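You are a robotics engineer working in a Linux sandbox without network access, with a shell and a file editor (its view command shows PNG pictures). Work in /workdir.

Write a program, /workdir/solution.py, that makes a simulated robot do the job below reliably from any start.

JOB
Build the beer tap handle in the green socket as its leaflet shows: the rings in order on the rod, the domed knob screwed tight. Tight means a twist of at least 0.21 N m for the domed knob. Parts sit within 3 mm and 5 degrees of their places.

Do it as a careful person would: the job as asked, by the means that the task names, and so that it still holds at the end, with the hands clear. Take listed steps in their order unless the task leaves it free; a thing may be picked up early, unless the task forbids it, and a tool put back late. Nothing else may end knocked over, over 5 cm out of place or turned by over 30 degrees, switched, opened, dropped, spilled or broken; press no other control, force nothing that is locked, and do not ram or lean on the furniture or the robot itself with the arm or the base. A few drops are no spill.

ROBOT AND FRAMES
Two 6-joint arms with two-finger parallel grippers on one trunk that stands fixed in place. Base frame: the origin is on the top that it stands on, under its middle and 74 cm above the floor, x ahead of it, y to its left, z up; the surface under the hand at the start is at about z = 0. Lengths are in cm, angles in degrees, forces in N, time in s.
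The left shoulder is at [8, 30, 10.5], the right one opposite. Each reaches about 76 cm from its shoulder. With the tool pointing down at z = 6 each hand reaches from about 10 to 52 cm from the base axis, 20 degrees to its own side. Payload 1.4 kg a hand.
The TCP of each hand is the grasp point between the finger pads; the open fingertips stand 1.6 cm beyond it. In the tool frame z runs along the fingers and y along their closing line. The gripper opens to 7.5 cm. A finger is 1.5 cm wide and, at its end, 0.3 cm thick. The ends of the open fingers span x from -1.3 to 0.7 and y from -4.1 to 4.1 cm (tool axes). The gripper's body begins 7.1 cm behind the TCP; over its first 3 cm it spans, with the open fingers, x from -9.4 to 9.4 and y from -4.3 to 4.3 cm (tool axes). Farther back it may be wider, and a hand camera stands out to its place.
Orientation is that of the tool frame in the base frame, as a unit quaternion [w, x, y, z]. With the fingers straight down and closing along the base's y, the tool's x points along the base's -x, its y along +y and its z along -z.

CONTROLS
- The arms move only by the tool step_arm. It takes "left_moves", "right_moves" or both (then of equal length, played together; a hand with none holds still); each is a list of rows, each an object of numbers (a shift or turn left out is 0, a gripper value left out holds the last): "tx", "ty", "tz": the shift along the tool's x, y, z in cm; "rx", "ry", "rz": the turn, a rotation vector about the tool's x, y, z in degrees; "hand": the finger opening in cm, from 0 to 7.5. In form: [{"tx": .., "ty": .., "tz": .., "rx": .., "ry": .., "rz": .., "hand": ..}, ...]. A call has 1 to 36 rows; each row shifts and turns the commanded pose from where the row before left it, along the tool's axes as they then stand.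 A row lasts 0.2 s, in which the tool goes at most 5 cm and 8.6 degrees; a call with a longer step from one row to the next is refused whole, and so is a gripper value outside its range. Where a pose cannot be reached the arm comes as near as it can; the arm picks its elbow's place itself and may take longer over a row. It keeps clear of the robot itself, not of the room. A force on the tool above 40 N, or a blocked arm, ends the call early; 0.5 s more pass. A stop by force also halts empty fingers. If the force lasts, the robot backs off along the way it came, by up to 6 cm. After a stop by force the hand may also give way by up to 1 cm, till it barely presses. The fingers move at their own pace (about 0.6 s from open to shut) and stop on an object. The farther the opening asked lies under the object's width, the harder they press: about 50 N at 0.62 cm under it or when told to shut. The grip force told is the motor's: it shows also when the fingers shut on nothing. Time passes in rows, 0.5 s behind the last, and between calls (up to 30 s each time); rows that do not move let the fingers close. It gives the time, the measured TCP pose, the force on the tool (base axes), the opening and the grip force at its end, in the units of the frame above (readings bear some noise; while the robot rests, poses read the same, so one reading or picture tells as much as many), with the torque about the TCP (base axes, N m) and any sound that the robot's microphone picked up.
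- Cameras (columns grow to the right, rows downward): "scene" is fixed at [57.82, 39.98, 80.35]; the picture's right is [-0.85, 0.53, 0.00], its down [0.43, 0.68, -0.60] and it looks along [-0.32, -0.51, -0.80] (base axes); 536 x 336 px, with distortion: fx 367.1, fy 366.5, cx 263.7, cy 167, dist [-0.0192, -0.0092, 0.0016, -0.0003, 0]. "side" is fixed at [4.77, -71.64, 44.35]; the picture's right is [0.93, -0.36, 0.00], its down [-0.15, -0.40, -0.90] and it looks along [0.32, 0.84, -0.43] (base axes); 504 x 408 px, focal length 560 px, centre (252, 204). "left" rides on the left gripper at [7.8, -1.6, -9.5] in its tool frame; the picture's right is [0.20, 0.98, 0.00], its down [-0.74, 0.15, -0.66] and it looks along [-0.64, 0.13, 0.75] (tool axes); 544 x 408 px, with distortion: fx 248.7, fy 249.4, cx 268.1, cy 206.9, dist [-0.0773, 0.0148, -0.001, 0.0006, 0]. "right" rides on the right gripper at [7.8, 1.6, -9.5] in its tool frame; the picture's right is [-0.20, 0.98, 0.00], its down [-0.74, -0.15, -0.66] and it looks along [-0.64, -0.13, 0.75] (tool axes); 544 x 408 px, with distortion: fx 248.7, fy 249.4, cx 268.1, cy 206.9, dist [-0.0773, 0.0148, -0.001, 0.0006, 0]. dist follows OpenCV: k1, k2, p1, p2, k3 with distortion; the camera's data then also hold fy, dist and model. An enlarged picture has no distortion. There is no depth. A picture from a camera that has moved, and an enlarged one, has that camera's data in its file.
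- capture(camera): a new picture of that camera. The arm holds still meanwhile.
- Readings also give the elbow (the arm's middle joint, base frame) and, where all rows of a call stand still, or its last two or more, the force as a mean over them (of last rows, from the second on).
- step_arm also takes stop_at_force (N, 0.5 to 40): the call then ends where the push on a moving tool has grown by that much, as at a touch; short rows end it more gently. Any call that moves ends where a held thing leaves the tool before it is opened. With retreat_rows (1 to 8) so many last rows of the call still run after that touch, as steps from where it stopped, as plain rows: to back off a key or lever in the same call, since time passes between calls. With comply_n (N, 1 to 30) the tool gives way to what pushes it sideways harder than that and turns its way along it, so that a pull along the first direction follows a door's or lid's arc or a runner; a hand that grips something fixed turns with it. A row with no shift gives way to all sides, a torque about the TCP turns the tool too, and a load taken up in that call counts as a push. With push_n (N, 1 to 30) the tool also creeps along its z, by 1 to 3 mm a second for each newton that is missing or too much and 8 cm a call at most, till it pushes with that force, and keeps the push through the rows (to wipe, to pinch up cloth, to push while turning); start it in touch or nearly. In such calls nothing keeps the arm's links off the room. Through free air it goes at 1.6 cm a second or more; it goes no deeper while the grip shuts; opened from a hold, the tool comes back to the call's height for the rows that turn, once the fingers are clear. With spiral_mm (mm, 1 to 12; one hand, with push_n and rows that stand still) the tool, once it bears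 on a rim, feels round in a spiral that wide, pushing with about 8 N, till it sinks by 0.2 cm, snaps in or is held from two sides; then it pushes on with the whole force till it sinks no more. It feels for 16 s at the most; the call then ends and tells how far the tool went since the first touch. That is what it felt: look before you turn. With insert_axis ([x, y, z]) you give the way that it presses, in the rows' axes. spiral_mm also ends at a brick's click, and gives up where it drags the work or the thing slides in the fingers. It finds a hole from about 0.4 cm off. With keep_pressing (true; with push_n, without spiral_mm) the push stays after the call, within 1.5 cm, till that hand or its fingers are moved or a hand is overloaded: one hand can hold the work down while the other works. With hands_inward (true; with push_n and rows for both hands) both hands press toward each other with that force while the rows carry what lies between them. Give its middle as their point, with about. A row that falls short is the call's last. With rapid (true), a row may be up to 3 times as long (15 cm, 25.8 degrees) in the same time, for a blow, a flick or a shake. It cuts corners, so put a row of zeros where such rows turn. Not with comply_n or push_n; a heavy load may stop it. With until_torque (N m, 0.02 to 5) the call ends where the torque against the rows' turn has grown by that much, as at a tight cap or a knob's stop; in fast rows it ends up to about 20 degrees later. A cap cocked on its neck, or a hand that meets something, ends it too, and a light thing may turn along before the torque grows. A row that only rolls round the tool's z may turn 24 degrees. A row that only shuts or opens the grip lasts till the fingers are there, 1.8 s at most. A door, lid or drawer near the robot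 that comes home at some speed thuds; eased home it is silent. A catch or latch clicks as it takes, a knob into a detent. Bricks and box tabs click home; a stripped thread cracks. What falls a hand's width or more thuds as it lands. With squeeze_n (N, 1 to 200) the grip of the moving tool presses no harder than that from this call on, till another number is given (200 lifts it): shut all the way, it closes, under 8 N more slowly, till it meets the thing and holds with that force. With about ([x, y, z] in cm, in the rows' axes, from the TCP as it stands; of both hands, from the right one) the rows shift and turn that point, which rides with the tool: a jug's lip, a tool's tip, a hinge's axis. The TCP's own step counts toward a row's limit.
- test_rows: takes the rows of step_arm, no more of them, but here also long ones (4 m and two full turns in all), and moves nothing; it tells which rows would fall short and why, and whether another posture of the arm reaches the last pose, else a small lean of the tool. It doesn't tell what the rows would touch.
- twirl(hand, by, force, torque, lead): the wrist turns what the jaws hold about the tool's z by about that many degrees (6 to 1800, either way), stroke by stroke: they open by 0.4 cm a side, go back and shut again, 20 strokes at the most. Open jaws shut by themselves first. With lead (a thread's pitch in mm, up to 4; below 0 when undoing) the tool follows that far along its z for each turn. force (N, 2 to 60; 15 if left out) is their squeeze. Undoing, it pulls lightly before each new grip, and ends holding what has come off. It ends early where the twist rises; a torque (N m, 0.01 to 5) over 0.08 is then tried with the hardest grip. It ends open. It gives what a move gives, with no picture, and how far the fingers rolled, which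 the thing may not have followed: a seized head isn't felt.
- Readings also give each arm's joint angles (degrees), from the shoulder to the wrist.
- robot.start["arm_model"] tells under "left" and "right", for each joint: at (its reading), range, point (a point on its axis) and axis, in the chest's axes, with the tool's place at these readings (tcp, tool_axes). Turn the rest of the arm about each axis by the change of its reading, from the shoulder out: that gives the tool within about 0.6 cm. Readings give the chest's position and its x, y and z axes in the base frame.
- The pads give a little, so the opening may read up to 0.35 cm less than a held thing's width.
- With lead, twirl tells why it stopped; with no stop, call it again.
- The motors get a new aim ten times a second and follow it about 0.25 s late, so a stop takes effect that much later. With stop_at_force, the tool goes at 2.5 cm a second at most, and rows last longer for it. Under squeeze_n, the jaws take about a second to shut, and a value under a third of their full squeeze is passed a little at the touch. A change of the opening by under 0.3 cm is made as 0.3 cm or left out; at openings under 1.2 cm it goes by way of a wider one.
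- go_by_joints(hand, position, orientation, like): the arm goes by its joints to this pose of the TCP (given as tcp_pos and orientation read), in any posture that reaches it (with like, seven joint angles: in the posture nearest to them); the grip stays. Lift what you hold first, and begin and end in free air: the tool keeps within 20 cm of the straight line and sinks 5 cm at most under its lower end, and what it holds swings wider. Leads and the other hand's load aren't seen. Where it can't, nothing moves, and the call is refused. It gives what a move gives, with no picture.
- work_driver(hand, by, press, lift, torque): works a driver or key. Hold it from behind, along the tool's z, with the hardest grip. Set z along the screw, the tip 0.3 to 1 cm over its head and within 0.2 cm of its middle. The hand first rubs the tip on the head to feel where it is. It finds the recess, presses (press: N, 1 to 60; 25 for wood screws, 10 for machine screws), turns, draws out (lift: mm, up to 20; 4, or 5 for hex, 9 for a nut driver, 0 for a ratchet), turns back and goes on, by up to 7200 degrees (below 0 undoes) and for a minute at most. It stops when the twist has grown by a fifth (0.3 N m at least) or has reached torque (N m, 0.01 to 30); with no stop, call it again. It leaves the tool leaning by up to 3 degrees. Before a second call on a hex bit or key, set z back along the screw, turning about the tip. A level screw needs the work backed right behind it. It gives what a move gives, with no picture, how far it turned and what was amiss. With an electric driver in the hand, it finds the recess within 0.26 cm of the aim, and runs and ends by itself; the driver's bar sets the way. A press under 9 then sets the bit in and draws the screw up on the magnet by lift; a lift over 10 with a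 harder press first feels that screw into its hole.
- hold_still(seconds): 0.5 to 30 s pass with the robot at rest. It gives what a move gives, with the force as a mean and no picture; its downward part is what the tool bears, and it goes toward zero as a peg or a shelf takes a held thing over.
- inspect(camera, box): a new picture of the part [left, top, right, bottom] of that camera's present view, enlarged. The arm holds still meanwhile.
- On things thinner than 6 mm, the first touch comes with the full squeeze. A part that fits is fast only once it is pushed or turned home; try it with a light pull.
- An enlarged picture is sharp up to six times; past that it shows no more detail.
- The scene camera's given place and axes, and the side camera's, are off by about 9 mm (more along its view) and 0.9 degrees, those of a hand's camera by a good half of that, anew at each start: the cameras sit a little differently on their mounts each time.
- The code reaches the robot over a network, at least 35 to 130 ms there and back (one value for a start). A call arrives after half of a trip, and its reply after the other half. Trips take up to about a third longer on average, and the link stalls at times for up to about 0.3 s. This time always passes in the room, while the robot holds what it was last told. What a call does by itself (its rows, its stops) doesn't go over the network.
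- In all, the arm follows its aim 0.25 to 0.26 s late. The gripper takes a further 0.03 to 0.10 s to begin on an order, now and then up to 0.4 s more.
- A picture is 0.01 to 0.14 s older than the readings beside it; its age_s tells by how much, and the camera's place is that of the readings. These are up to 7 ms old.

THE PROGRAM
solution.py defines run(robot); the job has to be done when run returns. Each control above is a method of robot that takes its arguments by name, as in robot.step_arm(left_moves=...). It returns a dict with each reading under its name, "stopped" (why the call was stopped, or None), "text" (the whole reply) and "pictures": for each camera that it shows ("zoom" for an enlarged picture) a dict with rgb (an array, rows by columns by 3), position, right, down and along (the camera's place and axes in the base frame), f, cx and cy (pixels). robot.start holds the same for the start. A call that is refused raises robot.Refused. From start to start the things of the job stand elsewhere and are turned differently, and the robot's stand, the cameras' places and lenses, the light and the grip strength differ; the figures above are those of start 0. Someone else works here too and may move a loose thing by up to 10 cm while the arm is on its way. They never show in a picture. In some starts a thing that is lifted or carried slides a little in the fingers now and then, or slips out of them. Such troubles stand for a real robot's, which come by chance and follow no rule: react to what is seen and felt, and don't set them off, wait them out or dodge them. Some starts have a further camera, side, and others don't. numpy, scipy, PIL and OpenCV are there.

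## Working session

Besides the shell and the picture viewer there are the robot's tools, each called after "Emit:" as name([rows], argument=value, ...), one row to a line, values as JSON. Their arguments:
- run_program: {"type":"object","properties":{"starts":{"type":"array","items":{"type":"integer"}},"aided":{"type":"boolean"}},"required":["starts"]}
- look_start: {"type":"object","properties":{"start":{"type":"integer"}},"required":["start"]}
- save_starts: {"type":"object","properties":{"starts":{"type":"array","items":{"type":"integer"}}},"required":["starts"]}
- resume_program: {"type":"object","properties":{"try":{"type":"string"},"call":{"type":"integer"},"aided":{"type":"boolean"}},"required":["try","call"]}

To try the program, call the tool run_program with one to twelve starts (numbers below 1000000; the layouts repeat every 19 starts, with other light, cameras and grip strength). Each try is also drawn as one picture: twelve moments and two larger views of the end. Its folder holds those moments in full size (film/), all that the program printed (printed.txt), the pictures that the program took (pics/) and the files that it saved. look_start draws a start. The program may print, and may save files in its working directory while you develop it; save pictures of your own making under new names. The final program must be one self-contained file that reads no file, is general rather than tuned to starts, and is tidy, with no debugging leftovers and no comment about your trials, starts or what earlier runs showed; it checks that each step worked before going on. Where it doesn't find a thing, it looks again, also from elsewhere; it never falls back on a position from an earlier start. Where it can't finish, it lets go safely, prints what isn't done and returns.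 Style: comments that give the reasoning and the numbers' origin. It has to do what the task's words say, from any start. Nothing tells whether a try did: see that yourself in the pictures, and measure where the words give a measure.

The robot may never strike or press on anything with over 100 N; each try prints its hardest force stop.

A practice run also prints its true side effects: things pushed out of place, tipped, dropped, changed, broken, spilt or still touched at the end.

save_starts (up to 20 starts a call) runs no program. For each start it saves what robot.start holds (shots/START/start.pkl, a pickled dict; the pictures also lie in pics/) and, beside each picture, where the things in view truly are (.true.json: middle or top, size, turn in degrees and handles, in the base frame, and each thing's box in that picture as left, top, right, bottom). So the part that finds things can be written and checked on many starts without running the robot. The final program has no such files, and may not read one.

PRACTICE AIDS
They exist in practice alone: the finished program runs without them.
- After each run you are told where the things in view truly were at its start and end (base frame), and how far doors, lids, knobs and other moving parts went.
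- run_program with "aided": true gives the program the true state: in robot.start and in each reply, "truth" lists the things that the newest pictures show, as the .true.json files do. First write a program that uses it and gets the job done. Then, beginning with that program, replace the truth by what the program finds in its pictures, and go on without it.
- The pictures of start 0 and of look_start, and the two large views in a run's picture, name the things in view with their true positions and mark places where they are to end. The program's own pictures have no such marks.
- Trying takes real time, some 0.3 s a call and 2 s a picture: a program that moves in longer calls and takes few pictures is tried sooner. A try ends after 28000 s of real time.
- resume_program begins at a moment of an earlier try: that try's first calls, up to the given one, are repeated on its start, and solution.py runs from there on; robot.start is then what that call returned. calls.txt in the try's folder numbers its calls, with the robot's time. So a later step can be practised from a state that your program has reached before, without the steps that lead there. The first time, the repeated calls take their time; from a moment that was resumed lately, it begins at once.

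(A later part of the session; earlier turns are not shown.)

```bash
cd /workdir && cat src/g_job.py
```

```text
# ---------------------------------------------------------------- the job

# The wrist reaches the top of the rod only with the fingers leaning outward, so all is gripped at this tilt.
TILT = 25
GRASP_HEIGHT = 1.9       # of the TCP over a part's foot: the fingertips, 1.6 cm beyond, stay just above that
ROD_GRASP = 10.6         # over the rod's foot: as low as it can be with the rod's tip clear of the palm
HOVER = 4.0              # lifts fingertips and load over the tallest part
PITCH, KNOB_START = 0.125, 17.0          # the rod's M8 thread, and the height of the knob's foot where it begins
TIGHT, TORQUE_AIM = 0.21, 0.34           # N m; the aim leaves room for the reading's error, about 0.08


def hold(axis_point, yaw, tilt=TILT, behind=None):
    """The tool's pose for holding an upright thing. The pads' middle lies 1 cm beyond the TCP."""
    behind = np.sin(np.radians(tilt)) if behind is None else behind
    return Pose(axis_point - behind * spin(yaw)[:, 0], aim(yaw, tilt))


def opening(kind):
    return 2 * kind.radius + 1.6


class Job(Finder):
    def __init__(self, robot):
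        super().__init__(robot)
        self.undone = ["core rod"] + [kind.name for kind in PARTS]
        self.stack_top = ROD_SEAT + FERRULE_TOP
        self.held = None                 # (arm, kind, its pose in the tool's axes) while a part is carried

    def build(self):
        self.prepare()
        self.persist("core rod", self.set_rod, self.rod_stands)
        for ring in RINGS:
            self.persist(ring.name, lambda: self.thread(ring), lambda: self.sits(ring))
        self.persist(KNOB.name, self.screw_on, lambda: self.sits(KNOB))

    def persist(self, name, step, worked, tries=6):
        """Does a step till the pictures show that it has worked."""
        for _ in range(tries):
            try:
                step()
                if worked():
                    self.undone.remove(name)
                    return
                print(f"The {name} is not seen in its place.")
            except Trouble as trouble:
                print(f"Trouble with the {name}: {trouble}.")
                self.recover()
        raise Trouble(f"the {name} did not get to its place in {tries} tries")

    def prepare(self):
        """Finds everything, and learns the arms' errors while the socket is still bare."""
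        for arm in self.arms:            # a hand may start astride the rod, so it goes straight up
            arm.glide(Pose(arm.tool().p + 8.8 * UP, aim(0, 22)))
        self.find_socket()
        self.calibrate(self.right, (21.5, 23), 5)
        self.calibrate(self.left, (21.5, 23), 5)
        if not self.right.ready():
            raise Trouble("the right hand's camera could not be calibrated")
        self.chart()
        self.rod = self.find_rod()
        self.room.least_height = 2.4     # with the 1.5 cm that every way keeps, this clears any part
        self.search(lambda: len(self.things) == len(PARTS), self.socket.p, 25)
        self.chart()
        self.calibrate(self.right, (6, 14), 5)

    # -- moves that all steps use

    def best_heading(self, arm, poses, width, skip, headings=None):
        """The heading at which the tool takes all of poses(heading) most freely, and its merit (negative: none does)."""
        bearing = arm.bearing(poses(0)[0].p)
        headings = bearing + np.arange(-100, 101, 5) if headings is None else np.array(headings)
        tried = [pose for h in headings for pose in poses(h)]
        q, slack = arm.solve(np.array([t.p for t in tried]), np.array([t.R for t in tried]))
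        slack = slack.reshape(len(headings), -1).min(1)
        room = arm.clearance(q, self.room, width, skip).reshape(len(headings), -1).min(1)
        merit = np.minimum(room, 2.5) + np.minimum(slack, 20) / 20 + 1 - np.abs(wrap(headings - bearing, 360)) / 180
        merit[(room < 0.3) | (slack < 3)] = -1
        return headings[merit.argmax()], merit.max()

    def sink(self, arm, top, start, depth, step, give=0.5):
        """Lowers the tool under the pose top, from start to depth, till it lags by give. Returns how far it is down.

        The arm yields about 5 N/cm, so the lag tells of a touch long before the force reading does.
        """
        for asked in np.linspace(start, depth, int((depth - start) / step) + 2)[1:]:
            arm.glide(top.shifted(-asked * UP), 0.6, free=False)
            sunk = top.p[2] - arm.tool().p[2]
            if asked - sunk > give:
                break
        return sunk

    def work_in(self, arm, top, depth, step):
        """Sinks a part into its fit, with a tremor wherever it catches. Returns how far it is down."""
        sunk = 0.0
        for _ in range(5):
            sunk = self.sink(arm, top, min(sunk, depth), depth, step)
            if sunk > depth - 0.2:
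                break
            caught = sunk
            arm.shake()
            sunk = top.p[2] - arm.tool().p[2]
            if sunk < caught + 0.25:
                break
        return sunk

    def let_go(self, arm, width):
        """Opens where the hand stands, and leaves: level if the rod may be between the fingers, else upward."""
        now = arm.tool()
        arm.glide(now, free=False)
        arm.grip(width)
        arm.load, self.held = arm.load[:0], None
        if arm.clearance([arm.q], self.room, 0, [name for name in self.room.posts if name != "rod"] + ["table"]) < 1:
            arm.glide(now.shifted(0.7 * UP - 5.5 * spin(heading(now.R))[:, 0]))
        elif now.p[2] < GRASP_HEIGHT + HOVER:
            arm.glide(now.shifted((GRASP_HEIGHT + HOVER - now.p[2]) * UP))

    def recover(self):
        """After trouble: a part that is still in the fingers is set down, and the hand gets clear."""
        for arm in self.arms:
            try:
                if self.held and self.held[0] is arm:
                    arm.call([{}, {}])
                    if arm.width > self.held[1].radius:
                        self.put_down(*self.held)
                    else:
                        self.last_seen[self.held[1]] = arm.tool().p * [1, 1, 0]
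                self.let_go(arm, 6.5)
            except Trouble as trouble:
                print(f"While getting clear: {trouble}.")

    # -- the rod

    def take_rod(self):
        """Grips the rod along its lean, sets it upright and lifts it out. Gives its pose in the tool's axes."""
        arm, rod = self.right, self.rod or self.find_rod()
        self.rod, upright = None, Pose(self.holder.p + HOLDER_FLOOR * UP, EYE)

        def poses(yaw):
            grasp = hold(ROD_GRASP * UP, yaw)
            return [rod @ hold(ROD_GRASP * UP, yaw, behind=6), rod @ grasp, upright @ grasp, (upright @ grasp).shifted(3.2 * UP)]

        yaw, merit = self.best_heading(arm, poses, 5, ["rod"])
        if merit < 0:
            raise Trouble("no free grasp on the rod")
        self.use(arm)
        arm.grip(6.5)
        self.go(arm, poses(yaw)[0])
        view = arm.look(rod(np.vstack([rectangle(2, 2), rectangle(1, ROD_LENGTH)])))
        near, share = fit([(view, rod_outline)], rod, [0.15, 0.15, 0.1, 0.015, 0.015, 0.001], spans=(8, 6, 4, 3, 2, 2))
        self.trace("rod near", "", view, rod_outline, near, share)
        if share < 0.35:
            raise Trouble("the rod is not where it was")
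        rod = near
        _, grasp, raised, lifted = poses(yaw)
        arm.glide(grasp, 1.0)
        arm.settle(grasp, 0.08, 4)
        grip = arm.tool().inverse() @ rod
        arm.grip(0)
        if not 0.5 < arm.width < 1.4:
            raise Trouble("the rod is not in the fingers")
        arm.glide(raised, 0.5, free=False)
        arm.glide(lifted, 0.7)
        return grip

    def over_socket(self, grip, yaws):
        """Holds the rod 1.2 cm over the socket, where its foot shows against the dark hole, and measures its grip anew."""
        arm, pivot = self.right, ROD_GRASP * UP

        def poses(yaw):
            return [Pose(self.socket.p + z * UP, spin(yaw)) @ grip.inverse() for z in (SOCKET_TOP + 1.2, ROD_SEAT)]

        offset = heading(poses(0)[0].R)
        yaw, merit = self.best_heading(arm, lambda h: poses(h - offset), 5, ["rod"], None if yaws is None else yaws + offset)
        if merit < 0:
            raise Trouble("no free way to hold the rod over the socket")
        hover = poses(yaw - offset)[0]
        arm.load = grip(rectangle(FERRULE, 0))
        self.go(arm, hover, ["rod", "table"])
        arm.settle(hover, 0.1, 3)
        expected, outline = arm.tool() @ grip @ Pose(pivot, EYE), about(foot_outline, pivot)
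        view = arm.look((arm.tool() @ grip)(grid([-2, 2], [-2, 2], [0, 5])))
        view.hidden[:] = 0
        fits = []
        for turn in range(-30, 30, 10):
            prior = expected @ Pose(np.zeros(3), spin(turn))
            guess, _ = match(view, outline, [prior], 1.0)
            fits.append(fit([(view, outline)], guess, [0.1, 0.1, 0.15, 0.03, 0.03, 0.15], prior))
        pose, share = max(fits, key=lambda entry: entry[1])
        self.trace("foot", "", view, outline, pose, share)
        if share < 0.45:
            raise Trouble("the rod's foot is not seen under the hand")
        return arm.tool().inverse() @ pose @ Pose(-pivot, EYE)

    def set_rod(self):
        arm = self.right
        grip = self.over_socket(self.take_rod(), None)
        for attempt in range(8):
            grip = self.over_socket(grip, self.socket.yaw() + np.arange(-180, 180, 60))
            # Later tries vary a little, in case the picture misleads the same way each time.
            off = self.random.normal(0, min(attempt, 2) / 2, 3)
            yaw = (arm.tool() @ grip).yaw()
            yaw += 3 * off[2] - wrap(yaw - self.socket.yaw(), 60)
            top = Pose(self.socket.p + [0.07 * off[0], 0.07 * off[1], SOCKET_TOP + 0.3], spin(yaw)) @ grip.inverse()
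            arm.glide(top, 0.6)
            arm.settle(top)
            depth = SOCKET_TOP + 0.3 - ROD_SEAT
            if self.work_in(arm, top, depth + 0.6, 0.3) > depth - 0.4:
                self.room.posts["rod"] = (*self.socket.p[:2], 0.6, TIP_HEIGHT)
                return self.let_go(arm, 6.5)
            arm.glide(top.shifted(0.9 * UP), 0.6)
        raise Trouble("the rod's foot does not enter the socket")

    def rod_stands(self):
        seat = Pose(self.socket.p + ROD_SEAT * UP, EYE)
        view = self.right.look(seat(np.vstack([rectangle(2, 2), rectangle(1, ROD_LENGTH)])))
        pose, share = fit([(view, rod_outline)], seat, [0.05, 0.05, 0.3, 0.02, 0.02, 0.001])
        self.trace("rod stands", "", view, rod_outline, pose, share)
        return share > 0.45 and abs(pose.p[2] - ROD_SEAT) < 0.3 and pose.lean() < 4

    # -- picking up and setting down

    def grasp_plan(self, arm, kind, foot, tilt):
        def poses(yaw):
            return [hold(foot + (GRASP_HEIGHT + rise) * UP, yaw, tilt) for rise in (0, HOVER)]
        return self.best_heading(arm, poses, opening(kind), [kind.name, "table"])

    def fetch(self, kind):
        """Gets the part into the right hand at the working tilt. Where that is hemmed in, the part is moved first."""
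        for _ in range(4):
            foot = self.place_of(kind).p
            plans = [(*self.grasp_plan(self.right, kind, foot, TILT), self.right, TILT)]
            if plans[0][1] < 2.6:
                for arm, tilt in itertools.product(filter(Arm.ready, self.arms), (-20, -10, 0, 10, TILT, 35, 42)):
                    yaw, merit = self.grasp_plan(arm, kind, foot, tilt)
                    plans.append((yaw, merit - 0.7 - abs(tilt - 15) / 100, arm, tilt))
            yaw, merit, arm, tilt = max(plans, key=lambda plan: plan[1])
            if merit < 0:
                raise Trouble(f"no free grasp on the {kind.name}")
            if self.approach(arm, kind, yaw, tilt):
                grip = self.pick(arm, kind, yaw, tilt)
                if arm is self.right and tilt == TILT:
                    return grip
                self.put_down(arm, kind, grip)
        raise Trouble(f"the {kind.name} keeps changing its place")

    def approach(self, arm, kind, yaw, tilt):
        """Hovers over the part and looks from close by. Tells whether it still stands there."""
        foot = self.things[kind].p
        self.use(arm)
        arm.grip(opening(kind))
        self.go(arm, hold(foot + (GRASP_HEIGHT + HOVER) * UP, yaw, tilt))
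        view = arm.look(foot + kind.box(2.0))
        pose, score = self.recognise(view, kind, foot + kind.height / 2 * UP, 1.5)
        self.forget(kind)
        if score > 0.5:
            self.note(kind, pose)
        return score > 0.5 and np.linalg.norm((pose.p - foot)[:2]) < 1.0

    def pick(self, arm, kind, yaw, tilt):
        """Takes the part off the table and gives its pose in the tool's axes."""
        # A ring that narrows upward is only held by friction on its slope, and only safely by its lowest rim:
        # the fingertips rest on the table, square to its middle, and squeeze gently so as not to pop it out.
        tapers = kind.bore and kind.wall[-1][0] < kind.wall[0][0]
        foot = self.things[kind].p
        above = hold(foot + (GRASP_HEIGHT + 0.5) * UP, yaw, tilt, 0.0 if tapers else None)
        arm.glide(above, 1.0)
        arm.settle(above, 0.07, 4)
        self.sink(arm, above, 0, 1.6 if tapers else 0.5, 0.3, 0.3)
        grip = arm.tool().inverse() @ Pose(foot, spin(yaw))
        self.forget(kind)
        arm.grip(0, 12 if tapers else 40)
        self.held = arm, kind, grip
        arm.glide(above.shifted((HOVER - 0.3) * UP), 1.0)
        return self.in_hand(arm, kind, grip, arm.look((arm.tool() @ grip)(kind.box(0.8))))

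    def in_hand(self, arm, kind, grip, view):
        """The held part's pose in the tool's axes, which was last known to be grip."""
        view.hidden[:] = 0
        expected, pivot = arm.tool() @ grip, (arm.tool() @ grip)(0.8 * UP)
        poses = [expected.turned(rot(np.radians(swing) * arm.tool().R[:, 1]), pivot) for swing in (0, -6, 6, -12, 12)]
        pose, _ = match(view, kind.outline, poses, 1.0)
        pose, share = fit([(view, kind.outline)], pose, [0.2, 0.1, 0.1, 0.02, 0.06, 0.001], expected)
        self.trace("in hand", kind.name, view, kind.outline, pose, share)
        if share < 0.5 or arm.width < 1.4 * kind.radius:
            raise Trouble(f"the {kind.name} is not seen in the fingers")
        grip = arm.tool().inverse() @ pose
        arm.load, self.held = grip(kind.corners(8)), (arm, kind, grip)
        return grip

    def put_down(self, arm, kind, grip):
        """Sets the held part on a free spot where the right hand can take it easily."""
        free = np.minimum(self.room.distance(CELLS, ["table"]), 8) - 0.08 * np.linalg.norm(CELLS - arm.tool().p, axis=1)
        for spot in CELLS[np.argsort(-free)[:120]] * [1, 1, 0]:
            def poses(yaw):
                return [Pose(spot + z * UP, spin(yaw)) @ grip.inverse() for z in (HOVER, 0.6)]
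            if self.grasp_plan(self.right, kind, spot, TILT)[1] > 3.8:
                yaw, merit = self.best_heading(arm, poses, opening(kind), ["table"])
                if merit > 3:
                    break
        else:
            raise Trouble(f"no free spot for the {kind.name}")
        hover, low = poses(yaw)
        self.go(arm, hover)
        arm.glide(low, 1.0)
        self.sink(arm, low, 0, 1.6, 0.3, 0.3)
        self.note(kind, Pose(spot, EYE))
        self.let_go(arm, opening(kind))

    # -- the rings

    def over_tip(self, kind, grip, yaw):
        """Brings the held part 4 mm over the rod's tip, both measured in one picture. Gives the tool's pose there."""
        arm, tip = self.right, Pose(self.socket.p + TIP_HEIGHT * UP, spin(yaw))
        self.go(arm, tip.shifted(2.2 * UP) @ grip.inverse())       # from 2 cm up, the part does not hide the tip
        view = arm.look(np.vstack([(arm.tool() @ grip)(kind.box(0.4)), tip(rectangle(1, -3))]))
        grip = self.in_hand(arm, kind, grip, view)
        outline = functools.partial(tip_outline, bare=min(4.0, TIP_HEIGHT - self.stack_top - 0.3))
        seen, share = fit([(view, outline)], tip, [0.1, 0.15, 0.03, 0.005, 0.005, 0.001], spans=(8, 6, 4, 3, 2, 2))
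        self.trace("tip", kind.name, view, outline, seen, share)
        return Pose((seen if share > 0.5 else tip).p + 0.4 * UP, tip.R) @ grip.inverse()

    def put_on(self, kind, yaw, depth, enough):
        """Lowers the held part over the rod's tip by depth, or at least by enough. Gives the pose it began from."""
        arm = self.right
        for attempt in range(5):
            top = self.over_tip(kind, self.held[2], yaw)
            top = top.shifted(self.random.normal(0, 0.04 * min(attempt, 2), 3) * [1, 1, 0])
            arm.glide(top, 0.6)
            arm.settle(top)
            if self.work_in(arm, top, depth, 0.35) > enough:
                return top
            arm.glide(top.shifted(1.8 * UP), 0.6)
        raise Trouble(f"the {kind.name} does not go onto the rod")

    def on_rod(self, grip, heights, swings=(0,)):
        """The best heading for holding a part on the rod at these heights, and its merit."""
        def poses(yaw):
            return [Pose(self.socket.p + z * UP, spin(yaw + s)) @ grip.inverse() for z in heights for s in swings]
        return self.best_heading(self.right, poses, 5.8, ["rod", "stack"])

    def thread(self, kind):
        arm = self.right
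        # Down to its seat, or till the rod's tip nears the palm; from there it slides.
        lowest = max(self.stack_top, TIP_HEIGHT - 8.8)
        yaw, merit = self.on_rod(self.fetch(kind), (TIP_HEIGHT + 2.2, lowest))
        if merit < 0:
            raise Trouble(f"the {kind.name} cannot be held over the rod")
        depth = min(2.6, TIP_HEIGHT + 0.4 - lowest)                # past the shoulder under the thread, where it may catch
        top = self.put_on(kind, yaw, depth, depth - 0.5)
        self.sink(arm, top, depth, TIP_HEIGHT + 0.4 - lowest, 1.2, 0.8)
        self.let_go(arm, opening(kind))

    def sits(self, kind):
        """Whether the part shows on top of the stack. If so, it counts to the stack from now on."""
        seat = Pose(self.socket.p + self.stack_top * UP, EYE)
        view = self.right.look(seat(kind.box(1.0)))
        pose, share = fit([(view, kind.outline)], seat, [0.08, 0.08, 0.15, 0.01, 0.01, 0.001])
        self.trace("sits", kind.name, view, kind.outline, pose, share)
        if share < 0.45 or np.linalg.norm(pose.p - seat.p) > 0.3:
            return False
        self.stack_top += kind.height
        self.room.posts["stack"] = (*self.socket.p[:2], 2.1, self.stack_top)
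        self.loose.remove(kind)
        return True

    # -- the knob

    def screw_on(self):
        """Turns the knob stroke by stroke. The hand leans, so a stroke swings all of it round the rod."""
        arm, grip = self.right, self.fetch(KNOB)
        for swing in (55, 45, 35, 25):
            middle, merit = self.on_rod(grip, (KNOB_START + 0.5, self.stack_top), (-swing, 0, swing))
            if merit > 2.5:
                break
        top = self.put_on(KNOB, middle, 1.5, TIP_HEIGHT + 0.4 - KNOB_START - 0.2)
        grip = self.held[2]
        axis, height, turned_from, idle = (top @ grip).p * [1, 1, 0], KNOB_START, middle, []

        def turn(start, end, z, free):
            poses = [Pose(axis + z * UP, spin(yaw)) @ grip.inverse() for yaw in np.linspace(start, end, int(abs(end - start) / 6) + 2)[1:]]
            postures, slack = arm.solve(np.array([pose.p for pose in poses]), np.array([pose.R for pose in poses]), arm.q)
            if slack.min() < 0:
                raise Trouble("the wrist cannot make the stroke")
            arm.follow(postures, free)
            return poses[-1]

        for _ in range(int(11 * 180 / swing)):             # it takes about six turns
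            if height > self.stack_top + PITCH / 2:        # running down, in a light grip that slips at the seat
                turn(turned_from, middle - swing, height - 0.35, False)
                idle.append(arm.torque[2])                 # what the joints' friction reads as
                height -= PITCH * (turned_from - middle + swing) / 360
                self.trace_knob(height, idle[-1])
            else:
                height = self.stack_top
                for yaw in np.arange(turned_from, middle - swing + 1, -5):
                    turn(yaw, yaw - 5, height - 0.2, False)
                    twist = arm.torque[2] - np.median(idle[:12])
                    self.trace_knob(height, twist)
                    if twist > TORQUE_AIM:
                        print(f"The knob is tight: {twist:.2f} N m, where {TIGHT} are asked.")
                        return self.let_go(arm, opening(KNOB))
            arm.glide(arm.tool(), free=False)
            arm.grip(opening(KNOB))
            self.held, turned_from = None, middle + swing
            arm.settle(turn(middle - swing, turned_from, height, True), 0.08, 2)
            arm.grip(0, 15 if height > self.stack_top + PITCH / 2 else 45)
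            if arm.width < 1.4 * KNOB.radius:
                raise Trouble("the knob is no longer on the rod")
        raise Trouble("the knob does not get tight")

    def trace_knob(self, *args):
        pass


def run(robot):
    job = Job(robot)
    try:
        job.build()
        print("The tap handle is built.")
    except Trouble as trouble:
        print(f"Giving up: {trouble}. Not done: {', '.join(job.undone)}.")
        job.recover()
    for arm in job.arms:
        try:
            job.park(arm)
        except Trouble as trouble:
            print(f"While parking: {trouble}.")
```

```bash
cd /workdir && cat src/c_vision.py; cat dev/dbg.py
```

```text
# ---------------------------------------------------------------- pictures

class View:
    """A picture with its lens and the camera's pose (axes: right, down, along)."""

    def __init__(self, picture):
        self.rgb = picture["rgb"]
        axes = np.array([picture["right"], picture["down"], picture["along"]]).T
        self.pose = Pose(np.array(picture["position"], float), Rotation.from_matrix(axes).as_matrix())
        self.f = np.array([picture["f"], picture.get("fy", picture["f"])])
        self.centre = np.array([picture["cx"], picture["cy"]]) - 0.5   # pixel middles at whole numbers
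        self.dist = np.array(picture.get("dist", np.zeros(5)), float)
        self.size = np.array(self.rgb.shape[1::-1])
        self.hidden = np.zeros(self.rgb.shape[:2], np.uint8)           # 1 where the own hand is in the way
        self.q = None                                                  # the arm's joints at the time
        # Logarithms make an edge as strong in shadow as in light; the 20 keeps dark grain down.
        self.log = np.log(cv2.GaussianBlur(self.rgb.astype(np.float32), (0, 0), 0.9) + 20)

    def project(self, local):
        """Pixels of points given in the camera's axes."""
        x, y = np.moveaxis(local[..., :2] / np.maximum(local[..., 2:], 0.01), -1, 0)
        k1, k2, p1, p2, k3 = self.dist
        r2 = np.minimum(x * x + y * y, 3)
        gain = 1 + k1 * r2 + k2 * r2 ** 2 + k3 * r2 ** 3
        bent = [x * gain + 2 * p1 * x * y + p2 * (r2 + 2 * x * x), y * gain + p1 * (r2 + 2 * y * y) + 2 * p2 * x * y]
        return np.stack(bent, -1) * self.f + self.centre

    def pixels(self, points):
        return self.project((np.asarray(points) - self.pose.p) @ self.pose.R)

    def rays(self, pixels):
        xy = (np.atleast_2d(pixels).astype(float) - self.centre) / self.f
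        xy = cv2.undistortPoints(xy[:, None], EYE, self.dist)[:, 0]
        return unit(np.c_[xy, np.ones(len(xy))] @ self.pose.R.T)

    def set_down(self, pose, height):
        """Slides an upright thing along the line of sight to its point at this height, till it stands on the table."""
        ray = pose(height * UP) - self.pose.p
        return pose.shifted(-ray * pose.p[2] / ray[2])

    def shows(self, pixels, margin=3):
        """Whether these pixels lie in the picture and off the hand."""
        inside = ((pixels > margin) & (pixels < self.size - 1 - margin)).all(-1)
        u, v = np.moveaxis(np.clip(pixels, 0, self.size - 1).astype(int), -1, 0)
        return inside & (self.hidden[v, u] == 0)

    def sample(self, pixels, image=None):
        image = self.log if image is None else image
        flat = np.asarray(pixels, np.float32).reshape(len(pixels), -1, 2)
        values = cv2.remap(image, flat[..., 0], flat[..., 1], cv2.INTER_LINEAR, borderMode=cv2.BORDER_REPLICATE)
        return values.reshape(np.shape(pixels)[:-1] + image.shape[2:])

    def normals(self, points, tangents):
        pixels = self.pixels(points)
        along = unit(self.pixels(points + 0.01 * tangents) - pixels)
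        return pixels, along[:, ::-1] * [-1, 1]

    def edges(self, pixels, normals, span):
        """Offset and weight (0 to 1) of the nearest clear edge within span pixels along each normal."""
        steps = np.arange(-span - 1, span + 1.01, 0.5)
        across = pixels[:, None] + normals[:, None] * steps[:, None]
        sideways = normals[:, None, ::-1] * [1, -1]
        profile = sum(self.sample(across + k * sideways) for k in (-1.5, 0, 1.5)) / 3
        slope, steps = np.linalg.norm(profile[:, 4:] - profile[:, :-4], axis=2), steps[2:-2]
        middle = slope[:, 1:-1]
        peaks = np.pad(middle * ((middle >= slope[:, :-2]) & (middle > slope[:, 2:])), ((0, 0), (1, 1)))
        best = np.argmax(np.minimum(peaks, 0.25) * np.exp(-0.5 * (steps / (0.6 * span)) ** 2), 1)
        best, row = np.clip(best, 1, len(steps) - 2), np.arange(len(best))
        a, b, c = (slope[row, best + k] for k in (-1, 0, 1))
        offsets = steps[best] + 0.5 * np.clip(0.5 * (a - c) / np.minimum(a - 2 * b + c, -1e-6), -1, 1)
        return offsets, np.clip((peaks[row, best] - 0.02) / 0.08, 0, 1) * self.shows(pixels)


# An outline is an array of rows (point, tangent) in a thing's own axes.

def arc(centre, radius, count, start=0.0, end=2 * np.pi):
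    a = start + (np.arange(count) + 0.5) / count * (end - start)
    return np.c_[centre + radius * np.c_[np.cos(a), np.sin(a), 0 * a], -np.sin(a), np.cos(a), 0 * a]


def line(start, end, count):
    start, end = np.array(start, float), np.array(end, float)
    part = (np.arange(count)[:, None] + 0.5) / count
    return np.c_[start + part * (end - start), np.tile(unit(end - start), (count, 1))]


def path(corners, count):
    return np.vstack([line(a, b, count) for a, b in zip(corners[:-1], corners[1:])])


def silhouette(points, eye, count):
    """The outer outline of a convex body with these corner points, as seen from eye."""
    facing = lean_to(unit(points.mean(0) - eye))
    local = (points - eye) @ facing
    flat = local[:, :2] / local[:, 2:]
    hull = cv2.convexHull(flat.astype(np.float32), returnPoints=False)[:, 0]
    hull = np.r_[hull, hull[0]]
    run = np.r_[0, np.cumsum(np.linalg.norm(np.diff(flat[hull], axis=0), axis=1))]
    at = (np.arange(count) + 0.5) / count * run[-1]
    side = np.searchsorted(run, at) - 1
    a, b = points[hull[side]], points[hull[side + 1]]
    return np.c_[a + (b - a) * ((at - run[side]) / (run[side + 1] - run[side]))[:, None], unit(b - a)]


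def placed(outline, view, pose):
    """Points and tangents, in the view's frame of reference, of the outline that a thing at pose shows."""
    rows = outline(pose.inverse()(view.pose.p))
    return pose(rows[:, :3]), rows[:, 3:] @ pose.R.T


def match(view, outline, poses, reach):
    """Slides each pose's outline over the picture by up to reach cm. Gives the best one and its edge score."""
    distance = np.linalg.norm(poses[0].p - view.pose.p)
    scale = view.f[0] / distance
    step = max(1.0, scale / 14)                                        # cells of about 0.7 mm
    small = cv2.resize(view.log, None, fx=1 / step, fy=1 / step, interpolation=cv2.INTER_AREA)
    gx, gy = (cv2.Sobel(small, cv2.CV_32F, *order) / 4 for order in ((1, 0), (0, 1)))
    # Doubled angles, so that an edge counts the same whichever side is brighter.
    field = np.dstack([(gx * gx - gy * gy).sum(2), 2 * (gx * gy).sum(2)])
    field /= np.linalg.norm(field, axis=2, keepdims=True) + 0.08 ** 2
    k = int(reach * scale / step) + 1
    field = np.pad(cv2.GaussianBlur(field, (0, 0), 1.0), ((2 * k, 2 * k), (2 * k, 2 * k), (0, 0)))
    best = (-1.0, poses[0])
    for pose in poses:
        pixels, normals = view.normals(*placed(outline, view, pose))
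        score = np.zeros((2 * k + 1, 2 * k + 1), np.float32)
        for (u, v), (nu, nv) in zip(np.round((pixels + 0.5) / step - 0.5).astype(int) + k, normals):
            if 0 <= u < field.shape[1] - 2 * k and 0 <= v < field.shape[0] - 2 * k:
                score += field[v:v + 2 * k + 1, u:u + 2 * k + 1] @ np.float32([nu * nu - nv * nv, 2 * nu * nv])
        if score.max() / len(pixels) > best[0]:
            v, u = np.unravel_index(score.argmax(), score.shape)
            ray = view.rays(view.pixels(pose.p) + np.array([u - k, v - k]) * step)[0]
            best = (score.max() / len(pixels), Pose(view.pose.p + ray * np.linalg.norm(pose.p - view.pose.p), pose.R))
    return best[1], best[0]


def fit(sights, pose, spread, prior=None, spans=(10, 6, 4, 3, 2, 2)):
    """Moves a thing's pose till its outlines lie on the pictures' edges.

    sights: (view, outline) pairs. spread: how far the pose may plausibly lie from prior, as three shifts and
    three turns in the prior's axes. Gives the pose and the share of the visible outline that lies on edges.
    """
    prior, stiffness = prior or pose, np.diag(1 / np.square(spread))
    for span in spans:
        slopes, gaps, weights, visible = [], [], [], 0
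        for view, outline in sights:
            points, tangents = placed(outline, view, pose)
            pixels, normals = view.normals(points, tangents)
            moves = [*prior.R.T, *(np.cross(axis, points - pose.p) for axis in prior.R.T)]
            slopes.append(np.array([((view.pixels(points + 1e-4 * m) - pixels) * normals).sum(1) for m in moves]).T * 1e4)
            gap, weight = view.edges(pixels, normals, span)
            gaps.append(gap)
            weights.append(weight)
            visible += max(view.shows(pixels).sum(), len(pixels) / 2)
        slope, gap, weight = np.vstack(slopes), np.concatenate(gaps), np.concatenate(weights)
        off = np.r_[(pose.p - prior.p) @ prior.R, rotvec(pose.R @ prior.R.T) @ prior.R]
        move = np.zeros(6)
        for _ in range(8):                                             # reweighting drops the stray edges
            trust = weight / (1 + ((slope @ move - gap) / max(0.5, span / 4)) ** 2) ** 2
            move = np.linalg.solve(slope.T @ (slope * trust[:, None]) + stiffness, slope.T @ (trust * gap) - stiffness @ off)
        pose = Pose(pose.p + prior.R @ move[:3], rot(prior.R @ move[3:]) @ pose.R)
    near = max(1.0, 0.035 * view.f[0] / np.linalg.norm(pose.p - view.pose.p))     # a pixel, or 0.35 mm
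    return pose, np.sum((np.abs(slope @ move - gap) < near) & (weight > 0.2)) / visible


# ======================= development only
import pickle, time, traceback
np.set_printoptions(precision=2,suppress=True,linewidth=170)
LOG=[]; TRUTH={}; NOTE=['']; JOB=[]; LINES=[]; KEEP=[]
_print=print
def log(*a): LINES.append(' '.join(str(x) for x in a))
def print(*a):
    t=f'[{JOB[0].robot.n} {JOB[0].robot.t:.0f}s] '+' '.join(str(x) for x in a); log('>>>',t); KEEP.append(t)
def _truth(r):
    for t in r.get('truth') or []:
        if t['name'] not in('leaflet','pale slat'): TRUTH[t['name']]=t
class Spy:
    def __init__(s,robot): s._r=robot; s.start=robot.start; s.Refused=robot.Refused; s.n=0; s.t=0; _truth(robot.start); s.rod0=TRUTH.get('core rod')
    def __getattr__(s,name):
        f=getattr(s._r,name)
        def g(**k):
            r=f(**k); s.n+=1; _truth(r); s.t=r.get('time',s.t)
            for key in r:
                if 'sound' in key and r[key]: log('SOUND',s.n,r[key])
            for l in r['text'].split('\n'):
                if 'sound' in l.lower() or 'thud' in l or 'crack' in l: log('SOUND',s.n,l[:150])
            if r.get('stopped'): log('STOP',s.n,r['stopped'])
            return r
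        return g
_look=Arm.look
def look(self,points=None):
    v=_look(self,points)
    LOG.append(dict(kind='view',n=self.robot.n,arm=self.name,wide=points is None,q=v.q,pose=(v.pose.p,v.pose.R),tool=(self.tool().p,self.tool().R),f=v.f,c=v.centre,dist=v.dist,rgb=v.rgb,hidden=np.packbits(v.hidden),width=self.width,truth=dict(TRUTH),note=NOTE[0]))
    v.entry=LOG[-1]; v.entry['i']=len(LOG)-1
    return v
Arm.look=look
def dump(job):
    S=None if job.socket is None else (job.socket.p,job.socket.R)
    pickle.dump(dict(log=LOG,socket=S,posts=job.room.posts,map=None if job.room.map is None else np.float16(job.room.map),start={k:v for k,v in job.robot.start.items()},arms={a.name:dict(errors=a.errors,tcp=a.tcp_in_camera,sightings=[(q,p.p,p.R,m) for q,p,m in a.sightings]) for a in job.arms}),open('log.pkl','wb'))
    open('trace.txt','w').write('\n'.join(LINES)+'\n')
def W(job):
    S0=(np.round((np.array(job.robot.rod0['centre'])-[3,3,0])/5)*5+[3-5.5,3+12,0])*[1,1,0]
    return job.socket@Pose(-S0,EYE)
def trace(self,what,name,view,outline,pose,share,odd=None):
    if odd is not None and share-.04*odd<.45 and len(self.loose)>1 and sys._getframe(2).f_code.co_name!='approach': return
    view.entry.setdefault('fits',[]).append((what,name,placed(outline,view,pose)[0],(pose.p,pose.R),share)); view.entry['note']=what+' '+name
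    txt=f'[{self.robot.n} v{view.entry["i"]} {view.entry["arm"][0]}] {what} {name[:5]} {share:.2f} lean {pose.lean():.1f} yaw {pose.yaw():.0f}'+('' if odd is None else f' odd {odd:.1f}')
    if self.socket is not None: txt+=' at %s'%(pose.p-self.socket.p)
    if TRUTH and self.socket is not None:
        if name in TRUTH and what!='tip':
            t=TRUTH[name]; txt+=' err %s t%d'%(pose(UP*t['size'][2]/2)-W(self)(t['centre']),t['tilt'])
        elif what[:3] in('rod','foo'):
            t=TRUTH['core rod']; mid={'rod':7.4,'foot':8.2-ROD_GRASP}.get(what,8.2); txt+=' err %s t%d yawerr %.1f'%(pose(mid*UP)-W(self)(t['centre']),t['tilt'],wrap(pose.yaw()-self.socket.yaw()-t['yaw']-90,60))
    log(txt)
import sys
Finder.trace=trace
def trace_knob(self,h,t): log(f'[{self.robot.n}] knob h {h:.2f} T {t:.2f} F {self.right.force} w {self.right.width}')
Job.trace_knob=trace_knob
_sink=Job.sink
def sink(self,arm,top,start,depth,step,give=.5):
    r=_sink(self,arm,top,start,depth,step,give); log(f'   sink {r:.2f} of {start:.2f}..{depth:.2f} F{arm.force}'); return r
Job.sink=sink
_init=Job.__init__
def init(self,robot): _init(self,robot); JOB.append(self)
Job.__init__=init
def _wrap(name):
    f=getattr(Job,name)
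    def g(self,*a,**k):
        log(f'[{self.robot.n} {self.robot.t:.0f}s] -- {name}',*[getattr(x,'name',None) or (round(float(x)) if np.isscalar(x) else '') for x in a]); return f(self,*a,**k)
    setattr(Job,name,g)
for _n in ('calibrate','search','find_rod','take_rod','approach','put_down','recover','chart'): _wrap(_n)
_run=run
def run(robot):
    try: _run(Spy(robot))
    except Exception: KEEP.append(traceback.format_exc()[-700:]); log(traceback.format_exc())
    finally:
        dump(JOB[0]); _print('\n'.join(KEEP),'cpu %.0f'%time.process_time())
```

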